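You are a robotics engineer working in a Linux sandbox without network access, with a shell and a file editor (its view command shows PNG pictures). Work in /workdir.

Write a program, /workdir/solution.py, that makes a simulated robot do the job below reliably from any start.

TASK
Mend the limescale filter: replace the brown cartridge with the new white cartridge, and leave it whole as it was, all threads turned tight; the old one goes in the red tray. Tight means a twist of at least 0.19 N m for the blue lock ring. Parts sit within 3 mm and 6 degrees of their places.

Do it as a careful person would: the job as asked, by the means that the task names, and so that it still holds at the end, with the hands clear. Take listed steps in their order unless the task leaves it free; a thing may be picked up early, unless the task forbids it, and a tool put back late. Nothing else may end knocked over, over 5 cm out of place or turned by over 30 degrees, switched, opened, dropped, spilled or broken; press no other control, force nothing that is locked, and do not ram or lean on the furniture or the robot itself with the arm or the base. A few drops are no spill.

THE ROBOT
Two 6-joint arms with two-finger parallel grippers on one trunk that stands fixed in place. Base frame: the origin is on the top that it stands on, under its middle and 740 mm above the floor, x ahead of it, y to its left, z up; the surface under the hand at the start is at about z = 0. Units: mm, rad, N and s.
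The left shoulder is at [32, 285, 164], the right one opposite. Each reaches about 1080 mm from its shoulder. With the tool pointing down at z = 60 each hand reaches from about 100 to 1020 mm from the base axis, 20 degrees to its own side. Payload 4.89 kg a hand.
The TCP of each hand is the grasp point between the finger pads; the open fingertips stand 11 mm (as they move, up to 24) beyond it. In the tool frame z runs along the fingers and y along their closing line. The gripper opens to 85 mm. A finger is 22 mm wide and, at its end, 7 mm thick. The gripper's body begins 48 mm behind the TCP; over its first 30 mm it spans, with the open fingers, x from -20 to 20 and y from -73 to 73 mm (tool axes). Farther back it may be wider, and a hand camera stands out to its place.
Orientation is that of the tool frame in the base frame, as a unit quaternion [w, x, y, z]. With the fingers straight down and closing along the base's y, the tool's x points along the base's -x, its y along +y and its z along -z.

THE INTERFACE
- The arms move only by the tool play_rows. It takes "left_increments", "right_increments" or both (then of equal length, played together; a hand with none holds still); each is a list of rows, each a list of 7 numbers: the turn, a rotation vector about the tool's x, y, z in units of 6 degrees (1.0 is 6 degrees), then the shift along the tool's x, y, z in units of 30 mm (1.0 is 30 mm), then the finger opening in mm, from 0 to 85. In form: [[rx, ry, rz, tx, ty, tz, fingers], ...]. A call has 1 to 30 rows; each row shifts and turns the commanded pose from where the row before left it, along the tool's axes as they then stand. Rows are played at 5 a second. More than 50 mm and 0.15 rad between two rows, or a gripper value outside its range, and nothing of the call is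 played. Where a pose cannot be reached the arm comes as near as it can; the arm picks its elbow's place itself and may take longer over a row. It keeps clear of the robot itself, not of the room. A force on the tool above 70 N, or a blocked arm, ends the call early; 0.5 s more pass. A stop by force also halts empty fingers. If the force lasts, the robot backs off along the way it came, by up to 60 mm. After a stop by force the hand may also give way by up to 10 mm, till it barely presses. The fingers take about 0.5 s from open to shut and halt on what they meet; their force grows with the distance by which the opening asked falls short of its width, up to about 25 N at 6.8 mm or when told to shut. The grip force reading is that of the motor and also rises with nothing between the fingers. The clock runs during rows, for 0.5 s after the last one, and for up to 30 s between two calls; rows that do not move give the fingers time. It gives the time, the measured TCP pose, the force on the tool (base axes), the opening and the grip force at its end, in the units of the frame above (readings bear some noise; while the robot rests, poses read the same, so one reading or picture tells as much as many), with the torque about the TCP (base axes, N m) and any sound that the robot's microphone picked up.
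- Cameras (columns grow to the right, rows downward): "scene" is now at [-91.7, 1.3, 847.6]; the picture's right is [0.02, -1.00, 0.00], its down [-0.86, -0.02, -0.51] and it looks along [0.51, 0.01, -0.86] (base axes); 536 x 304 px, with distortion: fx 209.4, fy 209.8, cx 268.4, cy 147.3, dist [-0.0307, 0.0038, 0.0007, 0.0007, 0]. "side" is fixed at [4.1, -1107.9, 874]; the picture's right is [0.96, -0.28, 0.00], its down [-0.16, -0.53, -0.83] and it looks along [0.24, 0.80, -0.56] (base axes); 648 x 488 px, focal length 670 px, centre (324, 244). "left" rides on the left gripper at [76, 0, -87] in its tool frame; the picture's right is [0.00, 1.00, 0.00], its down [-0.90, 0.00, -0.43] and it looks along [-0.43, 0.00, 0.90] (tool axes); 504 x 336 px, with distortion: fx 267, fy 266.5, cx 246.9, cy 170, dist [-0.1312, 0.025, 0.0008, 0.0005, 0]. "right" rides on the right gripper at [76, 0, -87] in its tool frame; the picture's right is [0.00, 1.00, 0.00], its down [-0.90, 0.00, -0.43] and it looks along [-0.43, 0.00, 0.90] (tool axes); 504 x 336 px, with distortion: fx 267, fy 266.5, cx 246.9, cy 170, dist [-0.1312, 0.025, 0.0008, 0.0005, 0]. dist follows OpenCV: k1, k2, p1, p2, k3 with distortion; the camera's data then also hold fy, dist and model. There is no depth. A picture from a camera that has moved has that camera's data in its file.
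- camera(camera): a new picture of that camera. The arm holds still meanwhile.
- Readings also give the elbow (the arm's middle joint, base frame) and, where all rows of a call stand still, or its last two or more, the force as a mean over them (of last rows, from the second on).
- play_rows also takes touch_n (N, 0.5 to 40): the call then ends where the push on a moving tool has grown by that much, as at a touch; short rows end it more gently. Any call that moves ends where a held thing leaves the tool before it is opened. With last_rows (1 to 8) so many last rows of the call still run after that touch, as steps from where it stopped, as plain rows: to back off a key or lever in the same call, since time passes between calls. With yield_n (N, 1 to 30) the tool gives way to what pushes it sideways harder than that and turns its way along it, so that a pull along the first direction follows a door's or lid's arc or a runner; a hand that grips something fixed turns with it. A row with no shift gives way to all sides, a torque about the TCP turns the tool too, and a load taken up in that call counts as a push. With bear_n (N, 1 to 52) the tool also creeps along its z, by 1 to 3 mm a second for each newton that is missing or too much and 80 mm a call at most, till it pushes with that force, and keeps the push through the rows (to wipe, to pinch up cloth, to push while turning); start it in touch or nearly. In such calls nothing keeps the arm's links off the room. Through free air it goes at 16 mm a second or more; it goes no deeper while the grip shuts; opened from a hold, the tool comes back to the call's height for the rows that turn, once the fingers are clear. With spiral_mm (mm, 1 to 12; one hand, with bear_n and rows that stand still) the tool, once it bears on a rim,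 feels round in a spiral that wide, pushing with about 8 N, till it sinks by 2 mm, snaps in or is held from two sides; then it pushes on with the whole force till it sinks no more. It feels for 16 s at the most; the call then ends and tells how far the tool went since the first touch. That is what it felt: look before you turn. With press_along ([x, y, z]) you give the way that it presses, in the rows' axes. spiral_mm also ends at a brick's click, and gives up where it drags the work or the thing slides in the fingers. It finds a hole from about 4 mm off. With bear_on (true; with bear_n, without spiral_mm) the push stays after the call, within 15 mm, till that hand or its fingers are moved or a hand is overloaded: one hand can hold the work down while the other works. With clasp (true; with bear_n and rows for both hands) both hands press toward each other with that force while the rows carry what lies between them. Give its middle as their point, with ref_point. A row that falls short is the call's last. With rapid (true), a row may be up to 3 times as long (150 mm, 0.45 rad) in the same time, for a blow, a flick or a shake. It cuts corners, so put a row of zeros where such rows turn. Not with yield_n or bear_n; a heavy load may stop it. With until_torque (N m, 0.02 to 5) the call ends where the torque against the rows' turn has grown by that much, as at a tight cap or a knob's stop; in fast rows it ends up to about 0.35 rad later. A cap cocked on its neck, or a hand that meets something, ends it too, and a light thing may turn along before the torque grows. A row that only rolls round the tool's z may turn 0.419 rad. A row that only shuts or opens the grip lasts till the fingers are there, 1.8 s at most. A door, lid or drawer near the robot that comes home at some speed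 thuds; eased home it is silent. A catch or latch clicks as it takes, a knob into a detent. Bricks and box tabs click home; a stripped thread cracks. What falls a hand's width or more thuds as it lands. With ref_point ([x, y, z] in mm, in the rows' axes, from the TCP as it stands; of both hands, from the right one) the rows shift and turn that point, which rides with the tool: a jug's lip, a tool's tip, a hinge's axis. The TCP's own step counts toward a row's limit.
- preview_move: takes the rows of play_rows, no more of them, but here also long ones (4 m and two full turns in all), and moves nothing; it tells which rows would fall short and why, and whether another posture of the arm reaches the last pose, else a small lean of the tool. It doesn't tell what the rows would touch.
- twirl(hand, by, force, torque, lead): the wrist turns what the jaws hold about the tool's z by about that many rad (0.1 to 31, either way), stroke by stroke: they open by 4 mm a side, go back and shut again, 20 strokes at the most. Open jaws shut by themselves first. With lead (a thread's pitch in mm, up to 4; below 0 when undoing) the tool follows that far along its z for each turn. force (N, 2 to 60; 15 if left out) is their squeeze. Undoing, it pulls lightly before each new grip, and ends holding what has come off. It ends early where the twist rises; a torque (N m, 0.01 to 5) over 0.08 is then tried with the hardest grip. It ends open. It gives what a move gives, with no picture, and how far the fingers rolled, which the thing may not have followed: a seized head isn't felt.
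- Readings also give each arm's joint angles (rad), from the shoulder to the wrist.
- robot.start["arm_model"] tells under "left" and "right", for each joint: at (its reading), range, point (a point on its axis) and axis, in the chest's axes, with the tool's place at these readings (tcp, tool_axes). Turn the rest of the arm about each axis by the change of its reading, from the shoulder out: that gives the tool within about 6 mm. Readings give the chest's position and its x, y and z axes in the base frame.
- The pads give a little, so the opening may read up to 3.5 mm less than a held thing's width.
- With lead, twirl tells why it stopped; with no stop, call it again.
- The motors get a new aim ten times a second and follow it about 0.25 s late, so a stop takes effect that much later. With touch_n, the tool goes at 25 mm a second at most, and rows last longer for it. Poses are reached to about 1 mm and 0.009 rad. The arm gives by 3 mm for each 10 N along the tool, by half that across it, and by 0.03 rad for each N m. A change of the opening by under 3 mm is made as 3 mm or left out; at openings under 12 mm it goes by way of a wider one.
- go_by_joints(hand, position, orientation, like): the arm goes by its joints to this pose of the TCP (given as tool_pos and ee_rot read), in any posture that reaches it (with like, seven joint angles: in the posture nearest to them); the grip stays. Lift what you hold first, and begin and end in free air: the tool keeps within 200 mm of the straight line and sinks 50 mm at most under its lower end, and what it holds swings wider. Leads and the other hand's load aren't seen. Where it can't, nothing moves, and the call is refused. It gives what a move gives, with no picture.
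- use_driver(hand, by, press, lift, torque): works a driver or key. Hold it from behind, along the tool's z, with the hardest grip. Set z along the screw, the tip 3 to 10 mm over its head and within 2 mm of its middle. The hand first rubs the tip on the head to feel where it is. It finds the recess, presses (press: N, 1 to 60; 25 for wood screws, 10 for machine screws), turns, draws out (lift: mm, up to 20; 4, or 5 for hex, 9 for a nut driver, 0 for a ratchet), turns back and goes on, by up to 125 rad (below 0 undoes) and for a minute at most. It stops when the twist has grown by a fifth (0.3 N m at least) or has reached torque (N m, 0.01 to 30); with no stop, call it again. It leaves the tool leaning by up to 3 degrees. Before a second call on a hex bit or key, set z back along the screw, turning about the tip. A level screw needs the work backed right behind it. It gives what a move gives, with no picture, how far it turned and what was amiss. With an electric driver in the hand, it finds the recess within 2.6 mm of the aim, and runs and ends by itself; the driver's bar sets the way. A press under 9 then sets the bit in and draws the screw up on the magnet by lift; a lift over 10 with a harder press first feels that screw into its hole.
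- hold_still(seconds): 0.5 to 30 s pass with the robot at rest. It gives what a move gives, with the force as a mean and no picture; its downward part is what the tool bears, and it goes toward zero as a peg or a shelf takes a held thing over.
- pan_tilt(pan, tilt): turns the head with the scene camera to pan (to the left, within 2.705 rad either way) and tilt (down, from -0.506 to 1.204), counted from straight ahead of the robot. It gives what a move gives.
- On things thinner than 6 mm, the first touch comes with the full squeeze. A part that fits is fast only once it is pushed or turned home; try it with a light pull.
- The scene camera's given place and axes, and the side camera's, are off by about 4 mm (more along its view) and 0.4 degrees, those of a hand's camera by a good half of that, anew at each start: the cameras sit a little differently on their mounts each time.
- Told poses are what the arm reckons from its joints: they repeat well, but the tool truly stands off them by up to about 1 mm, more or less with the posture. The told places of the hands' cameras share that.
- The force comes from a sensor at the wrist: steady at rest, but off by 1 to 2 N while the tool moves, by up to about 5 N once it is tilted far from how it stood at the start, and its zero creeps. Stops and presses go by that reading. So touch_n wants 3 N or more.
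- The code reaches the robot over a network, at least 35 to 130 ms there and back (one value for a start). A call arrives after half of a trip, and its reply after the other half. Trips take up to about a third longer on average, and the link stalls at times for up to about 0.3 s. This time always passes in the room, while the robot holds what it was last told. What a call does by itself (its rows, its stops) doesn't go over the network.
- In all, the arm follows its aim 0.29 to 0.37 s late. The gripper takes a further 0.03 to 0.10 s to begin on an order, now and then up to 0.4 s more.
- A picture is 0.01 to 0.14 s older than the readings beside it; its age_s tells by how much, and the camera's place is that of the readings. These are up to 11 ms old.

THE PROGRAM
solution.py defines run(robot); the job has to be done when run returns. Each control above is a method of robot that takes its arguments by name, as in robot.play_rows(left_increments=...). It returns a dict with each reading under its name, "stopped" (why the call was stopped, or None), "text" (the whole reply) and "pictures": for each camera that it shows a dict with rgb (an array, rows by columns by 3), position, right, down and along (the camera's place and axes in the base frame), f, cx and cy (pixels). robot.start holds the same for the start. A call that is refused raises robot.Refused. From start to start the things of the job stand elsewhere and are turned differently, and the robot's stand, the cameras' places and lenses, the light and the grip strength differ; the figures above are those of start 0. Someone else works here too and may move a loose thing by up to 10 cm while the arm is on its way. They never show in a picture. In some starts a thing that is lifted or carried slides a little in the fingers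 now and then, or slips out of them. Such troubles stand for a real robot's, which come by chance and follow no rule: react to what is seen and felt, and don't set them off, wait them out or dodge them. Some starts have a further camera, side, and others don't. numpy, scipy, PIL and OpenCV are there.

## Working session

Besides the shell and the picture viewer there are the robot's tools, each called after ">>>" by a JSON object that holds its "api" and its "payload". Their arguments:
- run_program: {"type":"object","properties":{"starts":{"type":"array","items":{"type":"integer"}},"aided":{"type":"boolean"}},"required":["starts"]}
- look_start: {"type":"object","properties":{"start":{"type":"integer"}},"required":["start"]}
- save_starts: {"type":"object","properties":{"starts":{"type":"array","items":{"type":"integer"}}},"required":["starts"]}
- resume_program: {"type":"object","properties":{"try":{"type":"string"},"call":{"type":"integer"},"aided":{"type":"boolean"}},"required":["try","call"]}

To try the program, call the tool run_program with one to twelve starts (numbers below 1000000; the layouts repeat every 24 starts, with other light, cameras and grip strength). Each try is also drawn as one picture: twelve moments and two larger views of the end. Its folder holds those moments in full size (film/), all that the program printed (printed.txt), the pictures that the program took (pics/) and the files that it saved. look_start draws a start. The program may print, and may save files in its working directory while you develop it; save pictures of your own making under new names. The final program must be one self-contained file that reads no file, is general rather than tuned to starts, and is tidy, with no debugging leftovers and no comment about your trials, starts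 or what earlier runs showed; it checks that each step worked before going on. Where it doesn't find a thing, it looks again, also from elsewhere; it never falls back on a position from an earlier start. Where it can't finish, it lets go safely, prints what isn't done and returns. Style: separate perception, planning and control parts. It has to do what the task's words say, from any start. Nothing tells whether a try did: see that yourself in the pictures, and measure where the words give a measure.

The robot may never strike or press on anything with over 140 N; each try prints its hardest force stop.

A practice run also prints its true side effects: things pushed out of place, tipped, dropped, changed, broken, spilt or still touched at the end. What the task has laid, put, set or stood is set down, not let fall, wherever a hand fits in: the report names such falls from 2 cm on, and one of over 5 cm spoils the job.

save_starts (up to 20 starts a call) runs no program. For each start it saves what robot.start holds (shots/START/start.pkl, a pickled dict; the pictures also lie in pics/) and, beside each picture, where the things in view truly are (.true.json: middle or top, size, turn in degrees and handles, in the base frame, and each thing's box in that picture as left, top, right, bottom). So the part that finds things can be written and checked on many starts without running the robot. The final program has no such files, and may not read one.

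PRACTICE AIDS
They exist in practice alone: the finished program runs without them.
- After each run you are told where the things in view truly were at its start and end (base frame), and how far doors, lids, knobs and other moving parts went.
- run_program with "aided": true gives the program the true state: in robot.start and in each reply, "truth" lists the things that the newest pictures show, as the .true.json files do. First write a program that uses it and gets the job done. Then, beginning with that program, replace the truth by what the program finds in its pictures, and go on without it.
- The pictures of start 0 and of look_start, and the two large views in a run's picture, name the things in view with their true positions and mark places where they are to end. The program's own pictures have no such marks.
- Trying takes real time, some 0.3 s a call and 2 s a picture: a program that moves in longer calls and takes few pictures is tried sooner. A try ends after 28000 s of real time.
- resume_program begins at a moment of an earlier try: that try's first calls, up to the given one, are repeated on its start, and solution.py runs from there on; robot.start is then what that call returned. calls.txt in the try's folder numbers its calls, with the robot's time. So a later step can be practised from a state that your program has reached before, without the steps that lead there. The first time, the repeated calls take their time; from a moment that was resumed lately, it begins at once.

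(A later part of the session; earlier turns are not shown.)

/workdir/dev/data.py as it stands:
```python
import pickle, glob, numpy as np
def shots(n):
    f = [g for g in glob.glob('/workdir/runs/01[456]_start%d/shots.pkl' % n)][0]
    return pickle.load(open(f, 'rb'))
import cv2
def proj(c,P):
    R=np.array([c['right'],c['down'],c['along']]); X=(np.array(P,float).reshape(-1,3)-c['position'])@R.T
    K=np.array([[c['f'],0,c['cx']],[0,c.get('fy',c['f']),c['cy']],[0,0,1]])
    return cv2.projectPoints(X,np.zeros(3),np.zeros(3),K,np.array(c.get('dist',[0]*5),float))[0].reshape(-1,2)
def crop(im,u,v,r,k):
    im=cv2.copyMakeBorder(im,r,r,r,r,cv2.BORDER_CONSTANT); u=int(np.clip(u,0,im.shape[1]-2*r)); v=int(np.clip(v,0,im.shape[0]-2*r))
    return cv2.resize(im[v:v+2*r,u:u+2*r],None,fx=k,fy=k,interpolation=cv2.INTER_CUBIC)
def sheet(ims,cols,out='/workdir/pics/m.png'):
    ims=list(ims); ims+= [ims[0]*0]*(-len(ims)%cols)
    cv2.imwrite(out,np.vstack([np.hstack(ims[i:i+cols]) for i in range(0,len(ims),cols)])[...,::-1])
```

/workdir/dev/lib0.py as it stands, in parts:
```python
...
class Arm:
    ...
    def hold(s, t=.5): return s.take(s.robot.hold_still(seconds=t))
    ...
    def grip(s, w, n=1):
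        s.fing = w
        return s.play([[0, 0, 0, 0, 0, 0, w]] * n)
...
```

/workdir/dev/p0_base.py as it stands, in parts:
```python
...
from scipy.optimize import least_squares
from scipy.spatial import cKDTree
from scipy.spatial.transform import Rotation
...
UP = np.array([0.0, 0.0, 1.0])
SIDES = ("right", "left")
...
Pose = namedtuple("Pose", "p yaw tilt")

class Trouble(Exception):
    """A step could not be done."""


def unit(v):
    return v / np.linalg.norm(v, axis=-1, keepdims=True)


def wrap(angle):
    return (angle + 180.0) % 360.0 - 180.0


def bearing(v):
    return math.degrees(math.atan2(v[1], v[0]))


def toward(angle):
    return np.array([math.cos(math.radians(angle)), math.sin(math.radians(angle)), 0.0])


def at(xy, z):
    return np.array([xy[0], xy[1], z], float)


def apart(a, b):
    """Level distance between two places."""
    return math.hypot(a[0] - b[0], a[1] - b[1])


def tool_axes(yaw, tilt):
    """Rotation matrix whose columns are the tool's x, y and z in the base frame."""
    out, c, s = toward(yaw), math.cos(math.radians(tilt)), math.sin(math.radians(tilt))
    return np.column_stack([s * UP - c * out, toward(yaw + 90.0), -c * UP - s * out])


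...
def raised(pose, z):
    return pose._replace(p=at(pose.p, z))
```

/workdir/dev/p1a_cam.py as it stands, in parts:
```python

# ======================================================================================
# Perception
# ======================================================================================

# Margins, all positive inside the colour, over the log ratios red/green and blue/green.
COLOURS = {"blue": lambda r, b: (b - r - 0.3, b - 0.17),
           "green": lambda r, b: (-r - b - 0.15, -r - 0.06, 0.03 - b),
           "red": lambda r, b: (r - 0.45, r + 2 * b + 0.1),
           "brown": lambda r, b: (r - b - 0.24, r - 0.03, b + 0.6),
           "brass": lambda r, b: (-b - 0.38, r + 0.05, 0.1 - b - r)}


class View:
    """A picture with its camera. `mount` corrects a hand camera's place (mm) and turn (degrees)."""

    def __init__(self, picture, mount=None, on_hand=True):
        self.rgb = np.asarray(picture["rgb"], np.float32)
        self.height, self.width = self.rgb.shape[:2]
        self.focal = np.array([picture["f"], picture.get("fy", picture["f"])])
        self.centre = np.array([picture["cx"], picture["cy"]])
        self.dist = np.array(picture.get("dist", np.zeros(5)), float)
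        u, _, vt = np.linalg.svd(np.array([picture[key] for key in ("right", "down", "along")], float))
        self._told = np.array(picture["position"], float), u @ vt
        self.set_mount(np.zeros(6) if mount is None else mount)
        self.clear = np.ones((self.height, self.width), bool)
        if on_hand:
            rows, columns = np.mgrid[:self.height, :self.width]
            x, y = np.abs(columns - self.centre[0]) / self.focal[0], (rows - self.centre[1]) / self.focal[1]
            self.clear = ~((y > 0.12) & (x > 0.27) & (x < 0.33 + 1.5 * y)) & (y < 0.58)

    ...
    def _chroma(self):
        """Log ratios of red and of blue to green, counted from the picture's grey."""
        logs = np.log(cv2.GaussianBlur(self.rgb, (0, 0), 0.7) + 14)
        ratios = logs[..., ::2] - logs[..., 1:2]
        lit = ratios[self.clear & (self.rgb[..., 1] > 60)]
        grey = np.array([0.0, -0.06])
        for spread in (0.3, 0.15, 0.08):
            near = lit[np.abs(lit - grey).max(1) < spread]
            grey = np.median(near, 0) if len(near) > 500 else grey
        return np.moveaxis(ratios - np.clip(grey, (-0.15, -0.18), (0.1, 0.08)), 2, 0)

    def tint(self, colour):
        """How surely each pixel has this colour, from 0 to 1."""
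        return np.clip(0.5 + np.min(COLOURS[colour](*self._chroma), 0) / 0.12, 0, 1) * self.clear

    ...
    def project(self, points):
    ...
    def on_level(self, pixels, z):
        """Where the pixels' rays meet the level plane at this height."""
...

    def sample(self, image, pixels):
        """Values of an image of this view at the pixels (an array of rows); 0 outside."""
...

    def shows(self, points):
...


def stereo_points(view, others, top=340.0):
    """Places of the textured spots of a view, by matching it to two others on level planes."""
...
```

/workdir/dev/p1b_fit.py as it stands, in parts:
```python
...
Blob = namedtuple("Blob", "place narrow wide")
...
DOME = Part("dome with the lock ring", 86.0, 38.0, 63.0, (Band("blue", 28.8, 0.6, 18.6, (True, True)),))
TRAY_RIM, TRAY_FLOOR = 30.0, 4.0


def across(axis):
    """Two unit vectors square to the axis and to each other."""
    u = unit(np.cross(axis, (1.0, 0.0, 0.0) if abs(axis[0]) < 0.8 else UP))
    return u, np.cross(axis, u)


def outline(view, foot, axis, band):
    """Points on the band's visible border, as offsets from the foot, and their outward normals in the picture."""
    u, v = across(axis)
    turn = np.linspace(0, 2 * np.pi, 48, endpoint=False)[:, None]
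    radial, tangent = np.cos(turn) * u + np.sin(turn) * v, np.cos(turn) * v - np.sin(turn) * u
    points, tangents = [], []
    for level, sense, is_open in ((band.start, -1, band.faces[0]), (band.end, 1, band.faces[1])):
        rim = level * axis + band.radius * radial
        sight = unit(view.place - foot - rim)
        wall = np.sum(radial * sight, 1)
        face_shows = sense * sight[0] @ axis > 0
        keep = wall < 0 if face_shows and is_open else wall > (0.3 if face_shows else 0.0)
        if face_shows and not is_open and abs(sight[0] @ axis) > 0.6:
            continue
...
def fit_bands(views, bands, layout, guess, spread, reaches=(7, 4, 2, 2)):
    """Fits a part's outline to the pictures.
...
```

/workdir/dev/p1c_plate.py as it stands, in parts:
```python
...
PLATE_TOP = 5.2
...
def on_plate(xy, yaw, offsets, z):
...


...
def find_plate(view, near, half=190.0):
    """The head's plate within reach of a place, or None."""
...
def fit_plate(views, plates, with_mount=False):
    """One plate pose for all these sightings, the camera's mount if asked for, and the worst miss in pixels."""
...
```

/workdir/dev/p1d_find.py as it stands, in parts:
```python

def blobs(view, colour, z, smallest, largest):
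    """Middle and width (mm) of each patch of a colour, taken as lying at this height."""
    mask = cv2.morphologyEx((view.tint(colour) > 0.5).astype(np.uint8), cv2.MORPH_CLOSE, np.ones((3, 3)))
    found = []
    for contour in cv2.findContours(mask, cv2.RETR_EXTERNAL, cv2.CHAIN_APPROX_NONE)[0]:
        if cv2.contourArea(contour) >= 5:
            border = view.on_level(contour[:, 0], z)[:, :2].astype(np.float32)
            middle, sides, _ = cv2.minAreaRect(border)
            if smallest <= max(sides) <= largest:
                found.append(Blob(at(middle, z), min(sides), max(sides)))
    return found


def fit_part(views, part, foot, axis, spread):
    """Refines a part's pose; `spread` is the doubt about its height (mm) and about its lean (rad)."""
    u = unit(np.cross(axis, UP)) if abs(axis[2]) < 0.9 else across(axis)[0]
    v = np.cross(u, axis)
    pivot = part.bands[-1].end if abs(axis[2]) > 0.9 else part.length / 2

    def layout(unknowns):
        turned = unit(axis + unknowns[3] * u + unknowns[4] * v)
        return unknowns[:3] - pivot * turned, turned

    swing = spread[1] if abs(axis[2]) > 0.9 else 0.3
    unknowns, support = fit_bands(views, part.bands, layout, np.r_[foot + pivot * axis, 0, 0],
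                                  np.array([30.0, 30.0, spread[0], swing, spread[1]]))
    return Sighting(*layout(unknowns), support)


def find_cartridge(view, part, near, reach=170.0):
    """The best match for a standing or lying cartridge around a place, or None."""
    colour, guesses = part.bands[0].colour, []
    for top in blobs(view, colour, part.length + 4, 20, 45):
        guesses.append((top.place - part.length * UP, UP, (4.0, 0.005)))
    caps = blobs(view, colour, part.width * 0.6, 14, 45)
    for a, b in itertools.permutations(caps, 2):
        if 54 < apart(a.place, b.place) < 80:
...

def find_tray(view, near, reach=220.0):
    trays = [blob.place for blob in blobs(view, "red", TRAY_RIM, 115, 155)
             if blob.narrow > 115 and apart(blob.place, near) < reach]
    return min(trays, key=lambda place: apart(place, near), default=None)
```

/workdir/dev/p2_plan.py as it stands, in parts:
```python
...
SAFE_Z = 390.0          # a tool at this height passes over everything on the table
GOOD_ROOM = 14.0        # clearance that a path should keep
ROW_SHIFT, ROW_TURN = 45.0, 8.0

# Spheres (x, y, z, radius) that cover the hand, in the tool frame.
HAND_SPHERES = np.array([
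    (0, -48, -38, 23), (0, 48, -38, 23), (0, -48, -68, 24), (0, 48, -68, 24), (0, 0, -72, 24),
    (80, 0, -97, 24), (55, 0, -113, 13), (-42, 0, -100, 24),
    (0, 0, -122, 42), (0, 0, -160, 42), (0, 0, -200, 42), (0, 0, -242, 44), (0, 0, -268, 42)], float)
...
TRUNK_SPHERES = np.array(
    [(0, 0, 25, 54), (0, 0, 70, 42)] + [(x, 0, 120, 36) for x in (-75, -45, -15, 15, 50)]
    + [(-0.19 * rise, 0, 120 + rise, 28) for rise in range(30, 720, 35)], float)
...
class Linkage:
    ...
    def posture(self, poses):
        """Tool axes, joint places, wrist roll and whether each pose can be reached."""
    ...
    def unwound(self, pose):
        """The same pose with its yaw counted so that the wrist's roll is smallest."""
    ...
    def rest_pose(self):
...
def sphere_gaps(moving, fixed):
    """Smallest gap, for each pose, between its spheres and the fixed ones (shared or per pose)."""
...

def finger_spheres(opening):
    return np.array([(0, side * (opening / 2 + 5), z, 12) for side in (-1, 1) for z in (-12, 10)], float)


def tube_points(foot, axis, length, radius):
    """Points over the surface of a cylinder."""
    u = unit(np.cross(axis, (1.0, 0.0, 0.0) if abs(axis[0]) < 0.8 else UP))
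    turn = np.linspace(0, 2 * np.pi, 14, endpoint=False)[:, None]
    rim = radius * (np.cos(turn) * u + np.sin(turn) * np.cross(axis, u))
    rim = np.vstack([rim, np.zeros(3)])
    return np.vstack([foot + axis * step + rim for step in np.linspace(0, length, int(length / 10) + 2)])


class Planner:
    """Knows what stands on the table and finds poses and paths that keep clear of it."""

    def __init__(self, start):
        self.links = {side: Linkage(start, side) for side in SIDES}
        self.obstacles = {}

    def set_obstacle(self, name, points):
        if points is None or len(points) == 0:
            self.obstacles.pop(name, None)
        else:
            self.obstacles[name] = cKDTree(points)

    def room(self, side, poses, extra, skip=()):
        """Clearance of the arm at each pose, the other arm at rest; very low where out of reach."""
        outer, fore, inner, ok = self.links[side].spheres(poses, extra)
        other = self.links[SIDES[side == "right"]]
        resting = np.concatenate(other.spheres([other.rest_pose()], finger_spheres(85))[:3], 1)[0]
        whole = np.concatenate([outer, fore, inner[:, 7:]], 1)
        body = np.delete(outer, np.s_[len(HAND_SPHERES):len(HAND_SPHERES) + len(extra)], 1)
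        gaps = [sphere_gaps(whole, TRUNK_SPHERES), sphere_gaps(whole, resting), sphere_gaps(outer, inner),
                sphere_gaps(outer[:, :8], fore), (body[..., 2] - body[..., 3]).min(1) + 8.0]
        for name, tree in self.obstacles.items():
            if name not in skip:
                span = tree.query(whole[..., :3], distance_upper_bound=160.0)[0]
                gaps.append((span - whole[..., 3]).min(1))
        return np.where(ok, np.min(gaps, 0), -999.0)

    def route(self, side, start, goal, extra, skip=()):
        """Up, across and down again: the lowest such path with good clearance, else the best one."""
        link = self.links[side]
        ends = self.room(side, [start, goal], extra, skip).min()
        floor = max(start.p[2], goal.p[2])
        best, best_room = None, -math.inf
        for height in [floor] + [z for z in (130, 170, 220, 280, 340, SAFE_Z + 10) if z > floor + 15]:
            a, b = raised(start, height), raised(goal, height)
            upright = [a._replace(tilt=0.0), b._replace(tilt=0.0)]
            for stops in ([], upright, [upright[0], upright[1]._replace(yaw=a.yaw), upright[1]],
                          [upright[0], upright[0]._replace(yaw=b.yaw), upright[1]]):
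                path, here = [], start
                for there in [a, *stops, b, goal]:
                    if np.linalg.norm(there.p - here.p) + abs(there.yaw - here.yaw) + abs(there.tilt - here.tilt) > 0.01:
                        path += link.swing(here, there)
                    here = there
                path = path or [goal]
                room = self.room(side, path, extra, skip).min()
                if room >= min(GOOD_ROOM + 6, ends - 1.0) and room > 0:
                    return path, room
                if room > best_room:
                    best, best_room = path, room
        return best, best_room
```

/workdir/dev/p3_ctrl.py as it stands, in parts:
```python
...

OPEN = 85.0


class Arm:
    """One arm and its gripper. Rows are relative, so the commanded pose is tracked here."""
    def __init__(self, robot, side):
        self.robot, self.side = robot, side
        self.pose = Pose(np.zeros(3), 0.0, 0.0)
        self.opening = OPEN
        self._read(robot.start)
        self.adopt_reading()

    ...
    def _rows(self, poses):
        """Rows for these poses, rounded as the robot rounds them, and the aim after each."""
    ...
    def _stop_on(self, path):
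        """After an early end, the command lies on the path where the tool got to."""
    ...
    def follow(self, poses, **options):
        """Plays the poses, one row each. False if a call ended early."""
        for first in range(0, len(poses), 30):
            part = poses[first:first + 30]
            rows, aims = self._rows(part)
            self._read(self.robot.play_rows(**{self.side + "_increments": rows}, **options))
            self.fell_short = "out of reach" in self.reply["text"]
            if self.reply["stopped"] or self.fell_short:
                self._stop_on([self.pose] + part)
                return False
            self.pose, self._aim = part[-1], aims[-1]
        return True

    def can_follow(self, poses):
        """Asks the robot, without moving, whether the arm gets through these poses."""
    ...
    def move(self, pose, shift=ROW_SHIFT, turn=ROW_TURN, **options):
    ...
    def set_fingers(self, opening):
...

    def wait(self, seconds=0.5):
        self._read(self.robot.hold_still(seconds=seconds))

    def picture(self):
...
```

View /workdir/pics/m.png

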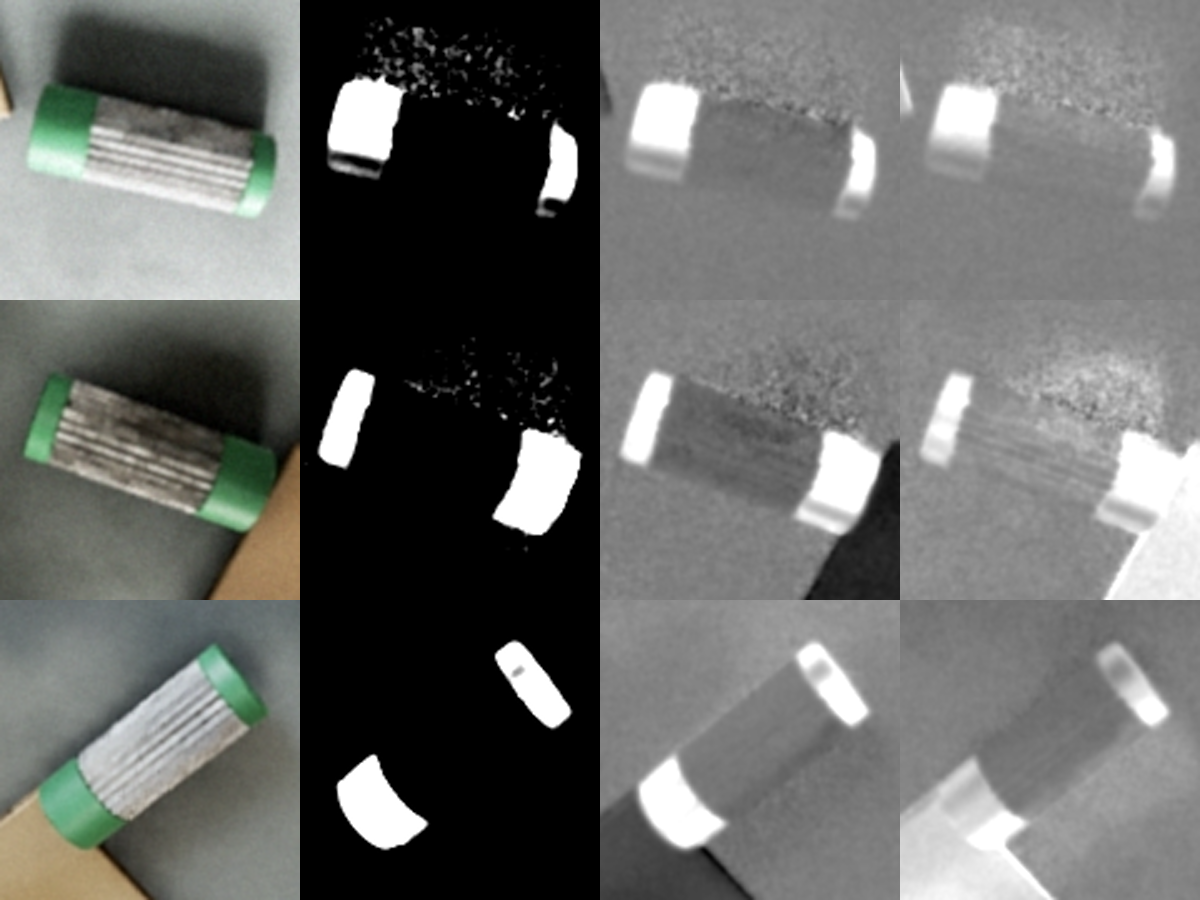

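```bash
cd /workdir && python3 - <<'E'
s=open('dev/p1a_cam.py').read()
a=s.index('# Margins, all'); b=s.index('class View:')
s=s[:a]+'''# Margins, all positive inside the colour, over the log ratios red/green and blue/green.
COLOURS = {"blue": lambda r, b: (b - r - 0.23, b - 0.13),
           "green": lambda r, b: (-r - b - 0.09, -2 * r - 0.08),
           "red": lambda r, b: (r - 0.32, r + 2 * b + 0.08),
           "brown": lambda r, b: (r - b - 0.16, 2 * r - 0.05, b + 0.42),
           "brass": lambda r, b: (-b - 0.27, r + 0.04, 0.08 - b - r)}


'''+s[b:]
a=s.index('        logs = np.log'); b=s.index('    def tint')
s=s[:a]+'''        smooth = cv2.GaussianBlur(self.rgb, (0, 0), 0.7)
        lit = np.log(smooth[self.clear & (smooth[..., 1] > 60)] + 1)
        ratios, grey = lit[:, ::2] - lit[:, 1:2], np.array([0.0, -0.06])
        for spread in (0.3, 0.15, 0.08):
            near = ratios[np.abs(ratios - grey).max(1) < spread]
            grey = np.median(near, 0) if len(near) > 500 else grey
        red, blue = np.clip(grey, (-0.17, -0.2), (0.12, 0.08))
        logs = np.log(smooth * np.exp([-red, 0.0, -blue]) + 60)
        return logs[..., 0] - logs[..., 1], logs[..., 2] - logs[..., 1]

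'''+s[b:]
s=s.replace("0) / 0.12, 0, 1)","0) / 0.08, 0, 1)")
open('dev/p1a_cam.py','w').write(s)
E
python3 dev/t_c.py | cut -c1-130; sed -i 's/^for r,a,b in ((14,16,69).*/for r,a,b in ((13.8,17,69.7),):/; s/^for r,a,b in ((28.8,.6,18.6).*/for r,a,b in ((28.8,.6,18.6),):/' dev/t_d.py; python3 dev/t_d.py
```

```text
0 tray [-0. -0.] | [-0.25  0.1  -1.16] s0.67 | [-0.19  0.28 -0.47] s0.96 | both [-0.42  0.18  0.07] s0.62 ax [-0.01  0.    1.  ] y
1 tray [-1.  0.] | [ 2.82  0.39 -6.94] s0.64 | [ 0.56 -0.14 -0.71] s0.90 | both [ 0.99 -0.04 -1.36] s0.51 ax [-0.01  0.01  1.  ] y
2 tray [-1. -1.] | [ 0.77  0.28 -1.55] s0.73 | both [ 0.98  0.28 -2.72] s0.73 ax [ 0.55  0.83 -0.03] yaw -90.6
3 [right w0.80 [True, True, True, True]] | tray [-1. -2.] | [-0.18 -0.89 -2.83] s0.94 | both [ 0.55 -0.94 -6.64] s0.94 ax [-0.47  
4 tray [-1.  0.] | [ 0.42  0.75 -3.47] s0.55 | [-0.17  0.84 -0.92] s0.81 | both [-0.09  0.92 -0.69] s0.54 ax [-0.01 -0.    1.  ] y
5 tray [-1.  0.] | [ 2.88  1.43 -6.51] s0.52 | [ 0.52  0.87 -0.91] s0.80 | both [ 0.48  0.98 -0.51] s0.43 ax [-0.01  0.    1.  ] y
6 tray [-1. -0.] | [ 0.28  0.09 -1.78] s0.80 | [ 0.08  0.43 -0.37] s0.78 | both [ 0.13  0.33 -0.63] s0.79 ax [ 0.45  0.89 -0.06] y
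7 tray [-0. -0.] | [-0.26  0.35 -2.38] s0.50 | [ 0.85  0.19 -1.74] s0.78 | both [-0.29  0.15  0.78] s0.51 ax [-0.02  0.    1.  ] y
8 tray [-1.  0.] | [-0.07 -0.29 -1.82] s0.79 | [ 0.74 -0.05 -1.17] s0.73 | both [ 0.29 -0.34 -0.64] s0.71 ax [ 0.26  0.97 -0.05] y
9 [-0.08 -0.32 -2.11] s0.67 | [-0.14 -0.18 -0.47] s0.93 | both [-0.39 -0.34  0.2 ] s0.65 ax [-0.01  0.01  1.  ] yaw 0.0
10 [right w0.77 [True, True, True, True]] | tray [-2. -1.] | [ 1.2   0.46 -3.43] s0.68 | [-0.42  0.56 -0.83] s0.84 | both [ 0.45  
11 tray [ 0. -0.] | [-1.4  -0.94  3.93] s0.67 | [-0.45 -0.48  2.15] s0.90 | both [-0.72 -0.32  2.54] s0.68 ax [ 0.   -0.01  1.  ] 
12 tray [ 1. -1.] | [ 3.33 -0.38 -6.73] s0.65 | [ 1.24 -0.23 -1.92] s0.64 | both [ 2.35 -0.66 -3.73] s0.59 ax [-0.01  0.    1.  ] 
13 tray [-1. -0.] | [ 2.42  0.35 -7.77] s0.61 | [ 0.04  0.29 -1.37] s0.84 | both [-0.03  0.43 -0.95] s0.49 ax [-0.01 -0.    1.  ] 
14 tray [-1. -0.] | [-0.04 -0.96 -2.7 ] s0.82 | [ 0.92 -1.31 -2.53] s0.70 | both [ 0.21 -1.22 -1.38] s0.67 ax [-0.65  0.75  0.06] 
15 tray [-0.  1.] | [ 1.72 -0.77 -0.07] s0.62 | [ 0.98 -0.46 -0.74] s0.78 | both [ 1.16 -0.46 -1.24] s0.54 ax [-0.93  0.38  0.03] 
16 tray [-1. -0.] | [ 1.26  0.37 -4.86] s0.65 | [ 0.08  0.12 -0.48] s0.86 | both [ 0.02  0.15 -0.16] s0.56 ax [-0.01  0.    1.  ] 
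17 tray [-1. -1.] | [ 2.45 -0.05 -6.73] s0.65 | [-0.33  0.44 -0.38] s0.87 | both [ 0.25  0.43 -1.39] s0.49 ax [-0. -0.  1.] yaw 0.
18 tray [-2. -1.] | [-0.2   0.48 -3.43] s0.42 | [-0.99  0.26  0.52] s0.80 | both [-1.25  0.38  1.37] s0.43 ax [-0.01 -0.    1.  ] 
19 tray [-1.  0.] | [-0.11 -0.05 -0.46] s0.69 | [-0.54  0.22  0.  ] s0.87 | both [ 0.03  0.09 -1.12] s0.65 ax [-0.  0.  1.] yaw 0.
20 tray [-1.  0.] | [ 0.41 -1.12 -1.1 ] s0.59 | [ 0.98 -0.74 -1.46] s0.57 | both [ 0.92 -0.68 -1.64] s0.51 ax [-0.36 -0.93  0.05] 
21 tray [-0. -0.] | [ 1.39  0.89 -1.66] s0.69 | [ 0.69  0.08 -0.98] s0.78 | both [ 1.    0.11 -1.63] s0.64 ax [ 1.   -0.06 -0.01] 
22 tray [-1. -1.] | [ 2.31 -0.29 -7.58] s0.57 | both [ 1.61 -0.44 -5.69] s0.60 ax [-0.03  0.    1.  ] yaw 0.0
23 tray [-1. -0.] | [ 2.72 -0.07 -5.8 ] s0.68 | [ 0.73  0.1  -0.59] s0.93 | both [ 1.19  0.06 -1.19] s0.58 ax [-0.  0.  1.] yaw 0.
13.8
   17
   69.7
   ('cart_hi', False) [ 1.22  0.16 -4.09  0.61] sd[1.45 0.52 3.07]
   ('cart', False) [ 0.05  0.21 -0.54  0.85] sd[0.59 0.36 0.94]
   ('cart_hi', True) [ 0.54 -0.35 -1.69  0.75] sd[0.66 0.67 0.82]
   ('cart', True) [ 0.73 -0.34 -1.21  0.72] sd[0.31 0.57 0.68]
28.8 0.6 18.6 [ 0.07  0.89 -0.36  0.52] [0.28 1.19 1.03 0.1 ] z only 0.92 1.86
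[Blob(place=array([357.11, 309.38,  17.  ]), narrow=11.32667064666748, wide=31.828277587890625), Blob(place=array([340.6 , 245.77,  17.  ]), narrow=20.67987060546875, wide=34.55458450317383)]
```

```bash
cd /workdir && cat > dev/t_r.py <<'E'
exec(open('/workdir/dev/see.py').read())
RV=[]
for n in range(24):
  for side in SIDES:
    S=shots(n); T=S[-1]['truth']; H=np.array(T['limescale filter head']['centre'])
    V=[View(s['pic']) for s in S if s['tag']=='ring' and s['cam']==side]; PL=[find_plate(v,H) for v in V]
    p,M,w=fit_plate(V,PL,True); RV.append((V[1::2],p))
for t1,t2 in ((.23,.13),(.17,.09),(.12,.06),(.08,.04),(.05,.02)):
    COLOURS['blue']=lambda r,b:(b-r-t1,b-t2); R=[];R2=[]
    for V,p in RV:
        for v in V:
            f=fit_part([v],DOME,at(p.xy,42),UP,(5,.005)); d=f.foot-at(p.xy,42); R.append([d@v.axes[0],d@np.cross(v.axes[0],UP),d[2],f.support])
            x,q=fit_bands([v],DOME.bands,lambda x:(at(p.xy,x[0]),UP),[42.],np.array([10.])); R2.append(x[0]-42)
    print(t1,t2,np.mean(R,0),np.std(R,0),np.min(R,0)[3].round(2),'z only %.2f %.2f max %.1f'%(np.mean(R2),np.std(R2),np.abs(R2).max()))
E
python3 dev/t_r.py
```

```text
0.23 0.13 [-0.03  0.51 -0.07  0.54] [0.23 0.85 0.93 0.1 ] 0.29 z only 0.71 1.00 max 7.4
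0.17 0.09 [-0.02  0.2   0.22  0.61] [0.18 0.47 0.81 0.07] 0.35 z only 0.49 0.59 max 2.4
0.12 0.06 [-0.03  0.05  0.46  0.65] [0.18 0.3  0.75 0.05] 0.5 z only 0.53 0.56 max 1.9
0.08 0.04 [-0.03 -0.03  0.67  0.67] [0.18 0.27 0.71 0.05] 0.5 z only 0.58 0.59 max 2.3
0.05 0.02 [-0.03 -0.11  0.92  0.66] [0.19 0.25 0.69 0.07] 0.46 z only 0.66 0.58 max 2.1
```

```bash
cd /workdir && python3 - <<'E'
s=open('dev/p1a_cam.py').read()
s=s.replace("(b - r - 0.23, b - 0.13)","(b - r - 0.12, b - 0.06)")
s=s.replace('''    def tint(self, colour):
        """How surely each pixel has this colour, from 0 to 1."""
        return np.clip(0.5 + np.min(COLOURS[colour](*self._chroma), 0) / 0.08, 0, 1) * self.clear''','''    def tint(self, colour, margin=0.0):
        """How surely each pixel lies inside this colour by that margin, from 0 to 1."""
        return np.clip(0.5 + (np.min(COLOURS[colour](*self._chroma), 0) - margin) / 0.08, 0, 1) * self.clear''')
s=s.replace('''           "brass":''','''           "grey": lambda r, b: (0.09 - np.abs(r + b), 0.13 - (r - b), 0.22 - (b - r)),
           "brass":''')
s=s.replace("mount=None, on_hand=True","mount=None, open_fingers=True").replace("if on_hand:","if open_fingers:")
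s+='''

def height_map(points, cell=14.0):
    """Tops of whatever rises from the table, as (x, y, z) per cell; specks in the air are dropped."""
    points = points[(points[:, 2] > 12) & (np.abs(points[:, :2]).max(1) < 1100)]
    voxels, counts = np.unique(np.floor(points / cell).astype(int), axis=0, return_counts=True)
    middles = (voxels[counts >= 4] + 0.5) * cell
    if len(middles) == 0:
        return middles
    tree = cKDTree(middles)
    _, groups = connected_components(tree.sparse_distance_matrix(tree, 3.2 * cell), directed=False)
    lowest = ndimage.minimum(middles[:, 2], groups, np.arange(groups.max() + 1))
    middles = middles[(lowest[groups] < 130) & (np.bincount(groups)[groups] >= 4)]
    middles = middles[np.argsort(-middles[:, 2])]
    return middles[np.unique(middles[:, :2], axis=0, return_index=True)[1]]
'''
open('dev/p1a_cam.py','w').write(s)

s=open('dev/p0_base.py').read()
s=s.replace("from scipy.spatial import cKDTree","from scipy.sparse.csgraph import connected_components\nfrom scipy.spatial import cKDTree")
s=s.replace('''class Trouble(Exception):
    """A step could not be done."""
''','''class Trouble(Exception):
    """A step could not be done."""


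class Slipped(Trouble):
    """A held part has left the fingers."""
''')
open('dev/p0_base.py','w').write(s)

s=open('dev/p1d_find.py').read()
a=s.index('def blobs'); b=s.index('def fit_part')
s=s[:a]+'''def blobs(view, colour, z, smallest, largest):
    """The patches of a colour within these widths (mm), taken as lying at this height."""
    found = []
    for margin in (0.0, 0.1):
        mask = cv2.morphologyEx((view.tint(colour, margin) > 0.5).astype(np.uint8), cv2.MORPH_CLOSE, np.ones((3, 3)))
        for contour in cv2.findContours(mask, cv2.RETR_EXTERNAL, cv2.CHAIN_APPROX_NONE)[0]:
            if cv2.contourArea(contour) >= 5:
                middle, sides, _ = cv2.minAreaRect(view.on_level(contour[:, 0], z)[:, :2].astype(np.float32))
                if smallest <= max(sides) <= largest and all(apart(middle, blob.place) > 4 for blob in found):
                    found.append(Blob(at(middle, z), min(sides), max(sides)))
    return found


def likely_places(views, tops, colour, z, smallest, largest):
    """Places of such patches, those seen in most views first; pictures printed on tall things are left out."""
    tall = cKDTree(np.vstack([tops[tops[:, 2] > 160, :2], [(1e4, 1e4)]]))
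    seen = np.reshape([(*blob.place, i) for i, view in enumerate(views) for blob in blobs(view, colour, z, smallest, largest)
                       if np.linalg.norm(blob.place[:2]) < 950 and tall.query(blob.place[:2])[0] > 35], (-1, 4))
    places = []
    while len(seen):
        close = np.linalg.norm(seen[:, None, :2] - seen[:, :2], axis=2) < 55
        best = max(close, key=lambda group: len(set(seen[group, 3])))
        places.append(np.median(seen[best, :3], 0))
        seen = seen[np.linalg.norm(seen[:, :3] - places[-1], axis=1) > 90]
    return places


def bare_share(view, xy, radius):
    """The share of a disc on the table that shows the table's grey, or None if it is out of view."""
    disc = np.array([at(xy, 0) + r * toward(a) for r in np.linspace(0.2, 1, 5) * radius for a in range(0, 360, 15)])
    if view.shows(disc).all():
        return float(view.sample(view.tint("grey"), view.project(disc)[None]).mean())
    return None


'''+s[b:]
s=s.replace('''def find_tray''','''def find_dome(view, near, reach=170.0):
    """The dome as it stands on the table in its ring, or None."""
    found = [fit_part([view], DOME, at(blob.place, 0), UP, (0.5, 0.005)) for blob in blobs(view, "blue", 12, 50, 80)
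             if apart(blob.place, near) < reach]
    return max((s for s in found if s.support > 0.45), key=lambda s: s.support, default=None)


def find_tray''')
s+='''

def foot_height(view, part, xy, guess):
    """The height of the foot of a part that stands on this axis, and the share of its outline found."""
    unknowns, support = fit_bands([view], part.bands[-1:], lambda x: (at(xy, 0) + x, UP), [0, 0, guess],
                                  np.array([0.12, 0.12, 10.0]))
    return unknowns[2], support


def find_in_hand(view, part, place, axes, hold):
    """Measures anew how a part sits between the fingers of the tool at this pose, or gives None."""
    def layout(unknowns):
        foot, axis = held_at(part, Hold(*unknowns[:3]))
        return place + axes @ (foot + (0, unknowns[3], 0)), axes @ axis

    fits = [fit_bands([view], part.bands, layout, [hold.ahead, hold.grip + slide, hold.tilt + lean, 0.0],
                      np.array([1.0, 6.0, 5.0, 0.5]), (12, 7, 4, 2, 2))
            for slide, lean in ((0, 0), (8, 0), (0, 8), (0, -8))]
    unknowns, support = max(fits, key=lambda fit: fit[1])
    return Hold(*unknowns[:3]) if support > 0.3 else None
'''
open('dev/p1d_find.py','w').write(s)

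s=open('dev/p0_base.py').read()
s=s.replace('''

class Trouble''','''
# How a round part sits in the fingers: the tool's tilt that stands it upright, and then the TCP's
# height over its foot and the distance of its axis ahead of the TCP, toward the camera's side.
Hold = namedtuple("Hold", "ahead grip tilt")


class Trouble''',1)
s+='''

def held_at(hold):
    """A held part's foot and axis in the tool frame."""
    axes = tool_axes(0.0, hold.tilt)
    return axes.T @ (-hold.ahead, 0.0, -hold.grip), axes.T @ UP


def holding_pose(hold, foot, yaw):
    """The tool's pose that stands a held part upright on this place."""
    return Pose(foot + hold.ahead * toward(yaw) + hold.grip * UP, yaw, hold.tilt)
'''
open('dev/p0_base.py','w').write(s)
s=open('dev/p1d_find.py').read()
s=s.replace("held_at(part, Hold(","held_at(Hold(")
open('dev/p1d_find.py','w').write(s)

s=open('dev/p2_plan.py').read()
a=s.index('def finger_spheres'); b=s.index('def tube_points')
s=s[:a]+'''def load_spheres(opening, part=None, hold=None):
    """Spheres, in the tool frame, that cover the fingers and a part between them."""
    spheres = [(0, side * (opening / 2 + 5), z, 12) for side in (-1, 1) for z in (-12, 10)]
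    if part is not None:
        foot, axis = held_at(hold)
        spheres += [(*(foot + level * axis), part.width / 2 + 2) for level in np.arange(12, part.length, 18)]
        spheres += [(*(foot + 16 * axis), part.bands[0].radius + 2)]
    return np.array(spheres, float)


'''+s[b:]
s=s.replace("finger_spheres(85)","load_spheres(OPEN)")
s=s.replace('''    u = unit(np.cross(axis, (1.0, 0.0, 0.0) if abs(axis[0]) < 0.8 else UP))
    turn = np.linspace(0, 2 * np.pi, 14, endpoint=False)[:, None]
    rim = radius * (np.cos(turn) * u + np.sin(turn) * np.cross(axis, u))
    rim = np.vstack([rim, np.zeros(3)])
''','''    u, v = across(axis)
    turn = np.linspace(0, 2 * np.pi, 14, endpoint=False)[:, None]
    rim = np.vstack([radius * (np.cos(turn) * u + np.sin(turn) * v), np.zeros(3)])
''')
s=s.replace('''class Planner:''','''def head_points(plate, top):
    """Points over the head with its unions, and over what stands on it up to this height."""
    along = toward(plate.yaw)
    corners = on_plate(plate.xy, plate.yaw, [(x, y) for x in range(-60, 61, 20) for y in (-40, 40)], PLATE_TOP)
    return np.vstack([corners, tube_points(at(plate.xy, 22) - 64 * along, along, 128, 14),
                      tube_points(at(plate.xy, 0), UP, 58, 29), tube_points(at(plate.xy, 0), UP, top, 19)])


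def ring_pose(xy, z, yaw, back=0.0):
    """The slanted grip on a ring whose middle is at this height, or that far back from it."""
    return Pose(at(xy, z) - (8.0 + back) * tool_axes(yaw, RING_TILT)[:, 2], yaw, RING_TILT)


class Planner:''')
s=s.replace('''ROW_SHIFT, ROW_TURN = 45.0, 8.0
''','''ROW_SHIFT, ROW_TURN = 45.0, 8.0
OPEN = 85.0
RING_TILT = 55.0
UNSEEN_X = -135.0       # behind this line the cameras see little, so the low hand stays out
YAWS = np.arange(-180.0, 180.0, 15.0)
''')
s=s.replace('''        self.obstacles = {}

''','''        self.obstacles = {}
        self.tops = np.zeros((0, 3))

    def own_body(self, points):
        """Which of these points lie on the trunk or on the arms' feet."""
        near = cKDTree(TRUNK_SPHERES[:, :3]).query(points)[0] < 75
        for link in self.links.values():
            near |= np.linalg.norm(points[:, :2] - link.base[:2], axis=1) < 100 + 0.45 * np.maximum(points[:, 2] - 60, 0)
        return near

    def set_tops(self, tops):
        """Takes everything under these tops as solid."""
        self.tops = tops
        self.set_obstacle("clutter", [at(top, z) for top in tops for z in np.arange(top[2], 0, -20.0)])

    def forget_clutter(self, place, radius, height):
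        """Drops the tops that belong to a part which is known by name from now on."""
        self.set_tops(self.tops[(np.linalg.norm(self.tops[:, :2] - place[:2], axis=1) > radius) | (self.tops[:, 2] > height)])

''')
s=s.replace('''sphere_gaps(outer, inner),
                sphere_gaps(outer[:, :8], fore), (body[..., 2] - body[..., 3]).min(1) + 8.0]''','''sphere_gaps(outer, inner) - 15.0,
                sphere_gaps(outer[:, :8], fore), (body[..., 2] - body[..., 3]).min(1) + 8.0,
                (np.maximum(outer[..., 0] - UNSEEN_X, outer[..., 2] - SAFE_Z + 60) - outer[..., 3]).min(1)]''')
s=s.replace('''    def route(self''','''    def rank(self, side, options, extra, skip=(), yaw=None):
        """Sorts equally long pose lists by clearance and by a small turn from this yaw: (merit, poses)."""
        link = self.links[side]
        turns = 360.0 * np.round(link.posture([poses[0] for poses in options])[3] / 360.0)
        options = [[pose._replace(yaw=pose.yaw + turn) for pose in poses] for poses, turn in zip(options, turns)]
        rooms = self.room(side, [pose for poses in options for pose in poses], extra, skip).reshape(len(options), -1)
        yaw = bearing(options[0][0].p - link.base) if yaw is None else yaw
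        ranked = [(min(room, GOOD_ROOM + 8) - 0.02 * abs(poses[0].yaw - yaw), poses)
                  for room, poses in zip(rooms.min(1), options) if room > 2]
        return sorted(ranked, key=lambda option: -option[0])

    def ring_window(self, side, xy, z):
        """The widest span of yaws (low, high) over which the hand can circle the ring, or None."""
        yaws = self.links[side].unwound(ring_pose(xy, z, 0.0)).yaw + np.arange(-240.0, 241.0, 7.5)
        rooms = np.min([self.room(side, [ring_pose(xy, z, yaw, back) for yaw in yaws], load_spheres(72), ("head",))
                        for back in (0.0, 50.0)], 0)
        for least in (GOOD_ROOM + 4, GOOD_ROOM - 4, 4.0):
            labels, _ = ndimage.label(rooms > least)
            span = yaws[labels == np.bincount(labels, labels > 0).argmax()] if labels.any() else []
            if len(span) > (6 if least > 5 else 4):
                spare = max(0.0, span[-1] - span[0] - 135.0) / 2
                return span[0] + spare, span[-1] - spare
        return None

    def route(self''')
open('dev/p2_plan.py','w').write(s)

s=open('dev/p3_ctrl.py').read()
s=s.replace("OPEN = 85.0\n\n\n","")
s=s.replace("# ======================================================================================\n\nclass","# ======================================================================================\n\nclass")
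s=s.replace('''        self.opening = OPEN
''','''        self.opening = OPEN
        self.part = self.hold = None
''')
s=s.replace('''            self.fell_short = "out of reach" in self.reply["text"]
            if self.reply["stopped"] or self.fell_short:
                self._stop_on([self.pose] + part)
                return False
            self.pose, self._aim = part[-1], aims[-1]
        return True
''','''            ended_early = self.reply["stopped"] or "out of reach" in self.reply["text"]
            if ended_early:
                self._stop_on([self.pose] + stretch)
                log('   stop', self.side, self.reply["stopped"] or [l for l in self.reply["text"].split('\\n') if 'reach' in l], self.place, self.force) if not options or 'left the' in str(self.reply["stopped"]) else None  #D
            else:
                self.pose, self._aim = stretch[-1], aims[-1]
            self._check_hold()
            if ended_early:
                return False
        return True

    def _check_hold(self):
        if self.part is not None and self.width < self.part.width - 5.0:
            name, self.part = self.part.name, None
            raise Slipped(f"the {name} slipped out of the fingers")
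''')
s=s.replace('''            part = poses[first:first + 30]
            rows, aims = self._rows(part)''','''            stretch = poses[first:first + 30]
            rows, aims = self._rows(stretch)''')
s=s.replace('''    def wait(self''','''    def grip(self, width):
        """Shuts the fingers; True if they meet something of this width."""
        self.set_fingers(width - 9.0)
        return abs(self.width - width + 1.0) < 3.5

    def release(self):
        width, self.part = self.part.width, None
        self.set_fingers(width + 22.0)

    def load(self):
        return load_spheres(self.opening, self.part, self.hold)

    def feel(self, pose, step, force=4.0):
        """Goes to the pose in short rows; False if a touch stopped it on the way."""
        return self.move(pose, shift=step, turn=2.0, touch_n=force)

    def twist(self, xy):
        """The torque on the tool about the upright axis through this place."""
        return self.torque[2] + np.cross(self.place - at(xy, 0), self.force)[2] / 1000.0

    def wait(self''')
open('dev/p3_ctrl.py','w').write(s)
E
cat > dev/p4_cell.py <<'E'


class Cell:
    """Both arms with what is known of the table: moves clear of things, and looks for them."""

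    def __init__(self, robot):
        self.robot = robot
        self.arms = {side: Arm(robot, side) for side in SIDES}
        self.planner = Planner(robot.start)
        self.arm = None                 # the arm at work; the other one rests
        self.mounts = {}
        self.overview = []
        self.plate = None
        self.head_top = SEAT_Z + DOME.length

    # ---- moving ----

    def go(self, pose, then=()):
        """Takes the working arm to the pose if it can also go on through the further ones."""
        arm = self.arm
        path, room = self.planner.route(arm.side, arm.pose, pose, arm.load())
        if room <= 0 or not arm.can_follow(path + list(then)):
            log('   no way', arm.side, pose, 'room %.0f' % room)  #D
            return False
        return arm.follow(path)

    def reach(self, options, skip=()):
        """Goes to the first pose of the best of these pose lists, and returns that list."""
        arm = self.arm
        for _, poses in self.planner.rank(arm.side, options, arm.load(), skip, arm.pose.yaw)[:10]:
            if self.go(poses[0], poses[1:]):
                return poses
        raise Trouble(f"the {arm.side} hand finds no way to {options[0][-1].p.round()}")

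    def rest(self):
        """Sends the working arm up and out to its side."""
        arm = self.arm
        if arm is not None:
            arm.set_fingers(OPEN)
            if not self.go(self.planner.links[arm.side].rest_pose()):
                arm.move(raised(arm.pose, max(arm.pose.p[2], SAFE_Z)))
                if not self.go(self.planner.links[arm.side].rest_pose()):
                    raise Trouble(f"the {arm.side} arm cannot get out of the way")
            self.arm = None

    def use(self, side):
        if self.arm is not self.arms[side]:
            self.rest()
            self.arm = self.arms[side]

    def choose_arm(self, *errands):
        """Puts to work the arm that best reaches all errands: (options, load, skip). False if none does."""
        def merit(side):
            ranks = [self.planner.rank(side, *errand) for errand in errands]
            return min(rank[0][0] if rank else -math.inf for rank in ranks) + 6.0 * (self.arm is self.arms[side])

        merits = {side: merit(side) for side in SIDES}
        best = max(merits, key=merits.get)
        if merits[best] > -math.inf:
            self.use(best)
        return merits[best] > -math.inf

    # ---- looking ----

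    def look(self):
        arm = self.arm
        return View(arm.picture(), self.mounts.get(arm.side), arm.part is None and arm.opening == OPEN)

    def wake(self):
        """Lifts both hands above everything and parks them."""
        for arm in self.arms.values():
            arm.move(raised(arm.pose, max(arm.pose.p[2], SAFE_Z)))
        for side in sorted(SIDES, key=lambda side: -abs(self.arms[side].pose.p[1])):
            self.arm = self.arms[side]
            self.rest()

    def survey(self, shift=(0.0, 0.0, 0.0)):
        """Pictures the whole table from high up, and maps what stands on it."""
        self.rest()
        self.robot.pan_tilt(pan=0.0, tilt=1.15)
        self.overview = [View(self.robot.camera(camera="scene")["pictures"]["scene"], open_fingers=False)]
        points = [np.zeros((0, 3))]
        for side, sense in zip(SIDES, (-1, 1)):
            self.use(side)
            for x, yaw, tilt in ((480, 180.0, 25.0), (400, 0.0, 12.0), (300, 0.0, 38.0)):
                views = []
                for step in ((0, 0, 0), (0, 70 * sense, 0), (-70, 0, 0)):
                    if self.go(self.planner.links[side].unwound(Pose(np.add((x, 170 * sense, 500), step) + shift, yaw, tilt))):
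                        views.append(self.look())
                if len(views) == 3:
                    points.append(stereo_points(views[0], views[1:]))
                self.overview += views[:2]
        points = np.vstack(points)
        self.planner.set_tops(height_map(points[~self.planner.own_body(points)]))
        save('survey', (self.overview, points, self.planner.tops))  #D

    def lookouts(self, place, z):
        """Poses at this height from which the hand camera sees the place, past a part that it holds."""
        arm = self.arm
        past = 0.0 if arm is None or arm.part is None else 45.0
        return [[Pose(at(place, z) + past * toward(yaw), yaw, 0.0)] for yaw in YAWS]

    def watch(self, finder, near, z):
        """Looks for a thing around a place, from this height and then from higher up and other sides.

        `finder(view, near)` gives the thing and its place, or None.
        """
        for rise, turn in ((0, 0), (110, 0), (110, 110), (200, -110)):
            if self.arm is None or self.arm.part is None:
                if not self.choose_arm((self.lookouts(near, z + rise), load_spheres(OPEN))):
                    continue
                if self.arm.opening != OPEN:
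                    self.arm.set_fingers(OPEN)
            options = self.lookouts(near, z + rise)
            if turn:
                options = [o for o in options if abs(wrap(o[0].yaw - self.arm.pose.yaw)) > 60]
            try:
                self.reach(options)
            except Slipped:
                raise
            except Trouble:
                continue
            found = finder(self.look(), near)
            if found is not None:
                return found
        return None

    def search(self, name, finder, hint, z, *patch):
        """Finds a thing: at the hint, else wherever the overview, old or new, shows such a patch of colour."""
        found = None if hint is None else self.watch(finder, hint, z)
        for shift in (None, (0, 0, 0), (40, 40, -40)):
            if found is None and shift is not None and (self.arm is None or self.arm.part is None):
                self.survey(shift)
            for place in [] if found is not None else likely_places(self.overview, self.planner.tops, *patch)[:3]:
                log('   candidate', name, place)  #D
                found = self.watch(finder, place, z)
                if found is not None:
                    break
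        if found is None:
            raise Trouble(f"the {name} was not found")
        return found

    def note_part(self, part, sighting):
        """Enters a part among the obstacles, or takes it out."""
        points = None
        if sighting is not None:
            foot, axis = sighting.foot, sighting.axis
            points = np.vstack([tube_points(foot, axis, part.length, part.width / 2),
                                tube_points(foot, axis, part.bands[0].end, part.bands[0].radius)])
            self.planner.forget_clutter(foot + axis * part.length / 2, 55.0, 130.0)
        self.planner.set_obstacle(part.name, points)

    def note_head(self, plate=None, top=None):
        if plate is not None:
            if self.plate is not None:
                plate = plate._replace(yaw=self.plate.yaw + wrap(2 * (plate.yaw - self.plate.yaw)) / 2)
            self.plate = plate
            self.planner.forget_clutter(plate.xy, 85.0, 160.0)
        self.head_top = top or self.head_top
        self.planner.set_obstacle("head", head_points(self.plate, self.head_top))

    def find_head(self):
        hint = None if self.plate is None else self.plate.xy
        self.note_head(self.search("filter head", find_plate, hint, 200.0, "brass", 25.0, 15.0, 140.0))

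    def calibrate(self):
        """Finds how the working hand's camera sits, from views of the plate from several sides."""
        arm = self.arm
        for _ in range(3):
            if arm.side in self.mounts:
                return
            options = self.planner.rank(arm.side, self.lookouts(self.plate.xy, 170.0), arm.load())
            poses = sorted((poses[0] for _, poses in options), key=lambda pose: pose.yaw)
            poses = [pose for pose in poses if abs(pose.yaw - poses[len(poses) // 2].yaw) <= 105]
            poses = [poses[i] for i in np.linspace(0, len(poses) - 1, 4).round().astype(int)] if poses else []
            poses += [Pose(at(self.plate.xy, 290.0) + 45 * toward(pose.yaw), pose.yaw, 0.0) for pose in poses[-2:-1]]
            views = [self.look() for pose in poses if self.go(pose)]
            pairs = [(view, plate) for view in views for plate in [find_plate(view, self.plate.xy)] if plate]
            if len(pairs) >= 3:
                plate, mount, worst = fit_plate(*zip(*pairs), with_mount=True)
                log('calibrated', arm.side, len(pairs), mount.round(2).tolist(), 'worst %.2f' % worst, 'err', plate.xy - tr('head')[:2])  #D
                if worst < 1.5:
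                    self.mounts[arm.side] = mount
                    return self.note_head(plate)
            self.find_head()
            self.use(arm.side)
        raise Trouble(f"the {arm.side} camera could not be checked against the head's plate")

    def free_spot(self, near, errand):
        """A bare place on the table, as close to this one as gives the working hand room."""
        sights = []
        spots = [at(near, 0) + r * toward(a) for r in (0, 50, 100, 130, 160, 200, 250) for a in range(0, 360, 15 if r else 360)]
        for spot, gap in zip(spots, self.planner.floor_gaps(spots)):
            if gap > 45:
                shares = [share for view in self.overview[1:] for share in [bare_share(view, spot, 45)] if share is not None]
                if shares:
                    sights.append((min(gap, 85) - 0.1 * apart(spot, near) + 300 * min(np.median(shares), 0.97), spot))
        for _, spot in sorted(sights, key=lambda sight: -sight[0])[:40]:
            ranks = self.planner.rank(self.arm.side, *errand(spot))
            if len(ranks) >= 4 and ranks[3][0] > GOOD_ROOM:
                yield spot
E
python3 - <<'E'
s=open('/workdir/dev/p2_plan.py').read()
s=s.replace('''    def room(self''','''    def floor_gaps(self, spots):
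        """Level distance from each spot to the nearest known thing or foot of the robot."""
        solid = [tree.data[:, :2] for tree in self.obstacles.values()]
        solid += [tube_points(at(xy, 0), UP, 0, 100)[:, :2] for xy in [(0, 0)] + [link.base for link in self.links.values()]]
        return cKDTree(np.vstack(solid)).query(np.array(spots)[:, :2])[0]

    def room(self''')
open('/workdir/dev/p2_plan.py','w').write(s)
s=open('/workdir/dev/p1b_fit.py').read()
s=s.replace("TRAY_RIM, TRAY_FLOOR = 30.0, 4.0\n","TRAY_RIM, TRAY_FLOOR = 30.0, 4.0\nSEAT_Z, SPIGOT_Z = 42.0, 58.0       # dome and cartridge stand on the seat, round the spigot\nRING_Z, PITCH, TURNS = 51.6, 2.0, 3.0\n")
open('/workdir/dev/p1b_fit.py','w').write(s)
E
cat > dev/dbg.py <<'E'

import pickle, time
np.set_printoptions(precision=1, suppress=True, linewidth=200)
TRUTH = {}; CLOCK = [0, 0.0]; LOG = open('log.txt', 'w')
NAMES = dict(head='limescale filter head', new='white cartridge', old='brown cartridge', dome='clear filter dome', ring='blue lock ring', tray='red tray', stand='cartridge stand')
def log(*a): print('%3d %4.0f' % tuple(CLOCK), *a, file=LOG, flush=True)
def save(name, x): pickle.dump(name == 'survey' and x[1:] or x, open(name + '.pkl', 'wb'))
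def note_truth(r):
    for t in r.get('truth', []) or []:
        old = TRUTH.get(t['name']); TRUTH[t['name']] = t
        if old and 'centre' in t and (np.abs(np.subtract(old['centre'], t['centre'])).max() > 1.5 or abs(old.get('tilt', 0) - t.get('tilt', 0)) > 1.5):
            log('      truth', t['name'], t['centre'], 'yaw', t['yaw'], 'tilt', t.get('tilt'))
def tr(k):
    t = TRUTH.get(NAMES.get(k, k)); return np.array(t['centre'], float) if t else np.full(3, np.nan)
class Spy:
    def __init__(self, robot):
        self._r = robot; self.start = robot.start; self.Refused = robot.Refused; note_truth(robot.start)
    def __getattr__(self, name):
        def call(**k):
            r = getattr(self._r, name)(**k); CLOCK[0] += 1; CLOCK[1] = r.get('time', CLOCK[1]); note_truth(r)
            for l in r.get('text', '').split('\n'):
                if any(w in l.lower() for w in ('sound', 'heard', 'thud', 'click', 'crack')): log('      text', l)
            return r
        return call
E
cat > dev/build.sh <<'E'
#!/bin/bash
# build.sh [final | extra files...]
cd /workdir/dev
P="p0_base.py p1a_cam.py p1b_fit.py p1c_plate.py p1d_find.py p2_plan.py p3_ctrl.py p4_cell.py p5_job.py"
if [ "$1" = final ]; then cat $P | grep -v '#D$' > ../solution.py
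else cat $P dbg.py "$@" > ../solution.py; fi
python3 -m py_compile ../solution.py && wc -l ../solution.py
E
chmod +x dev/build.sh
```

```text
(no output)
```

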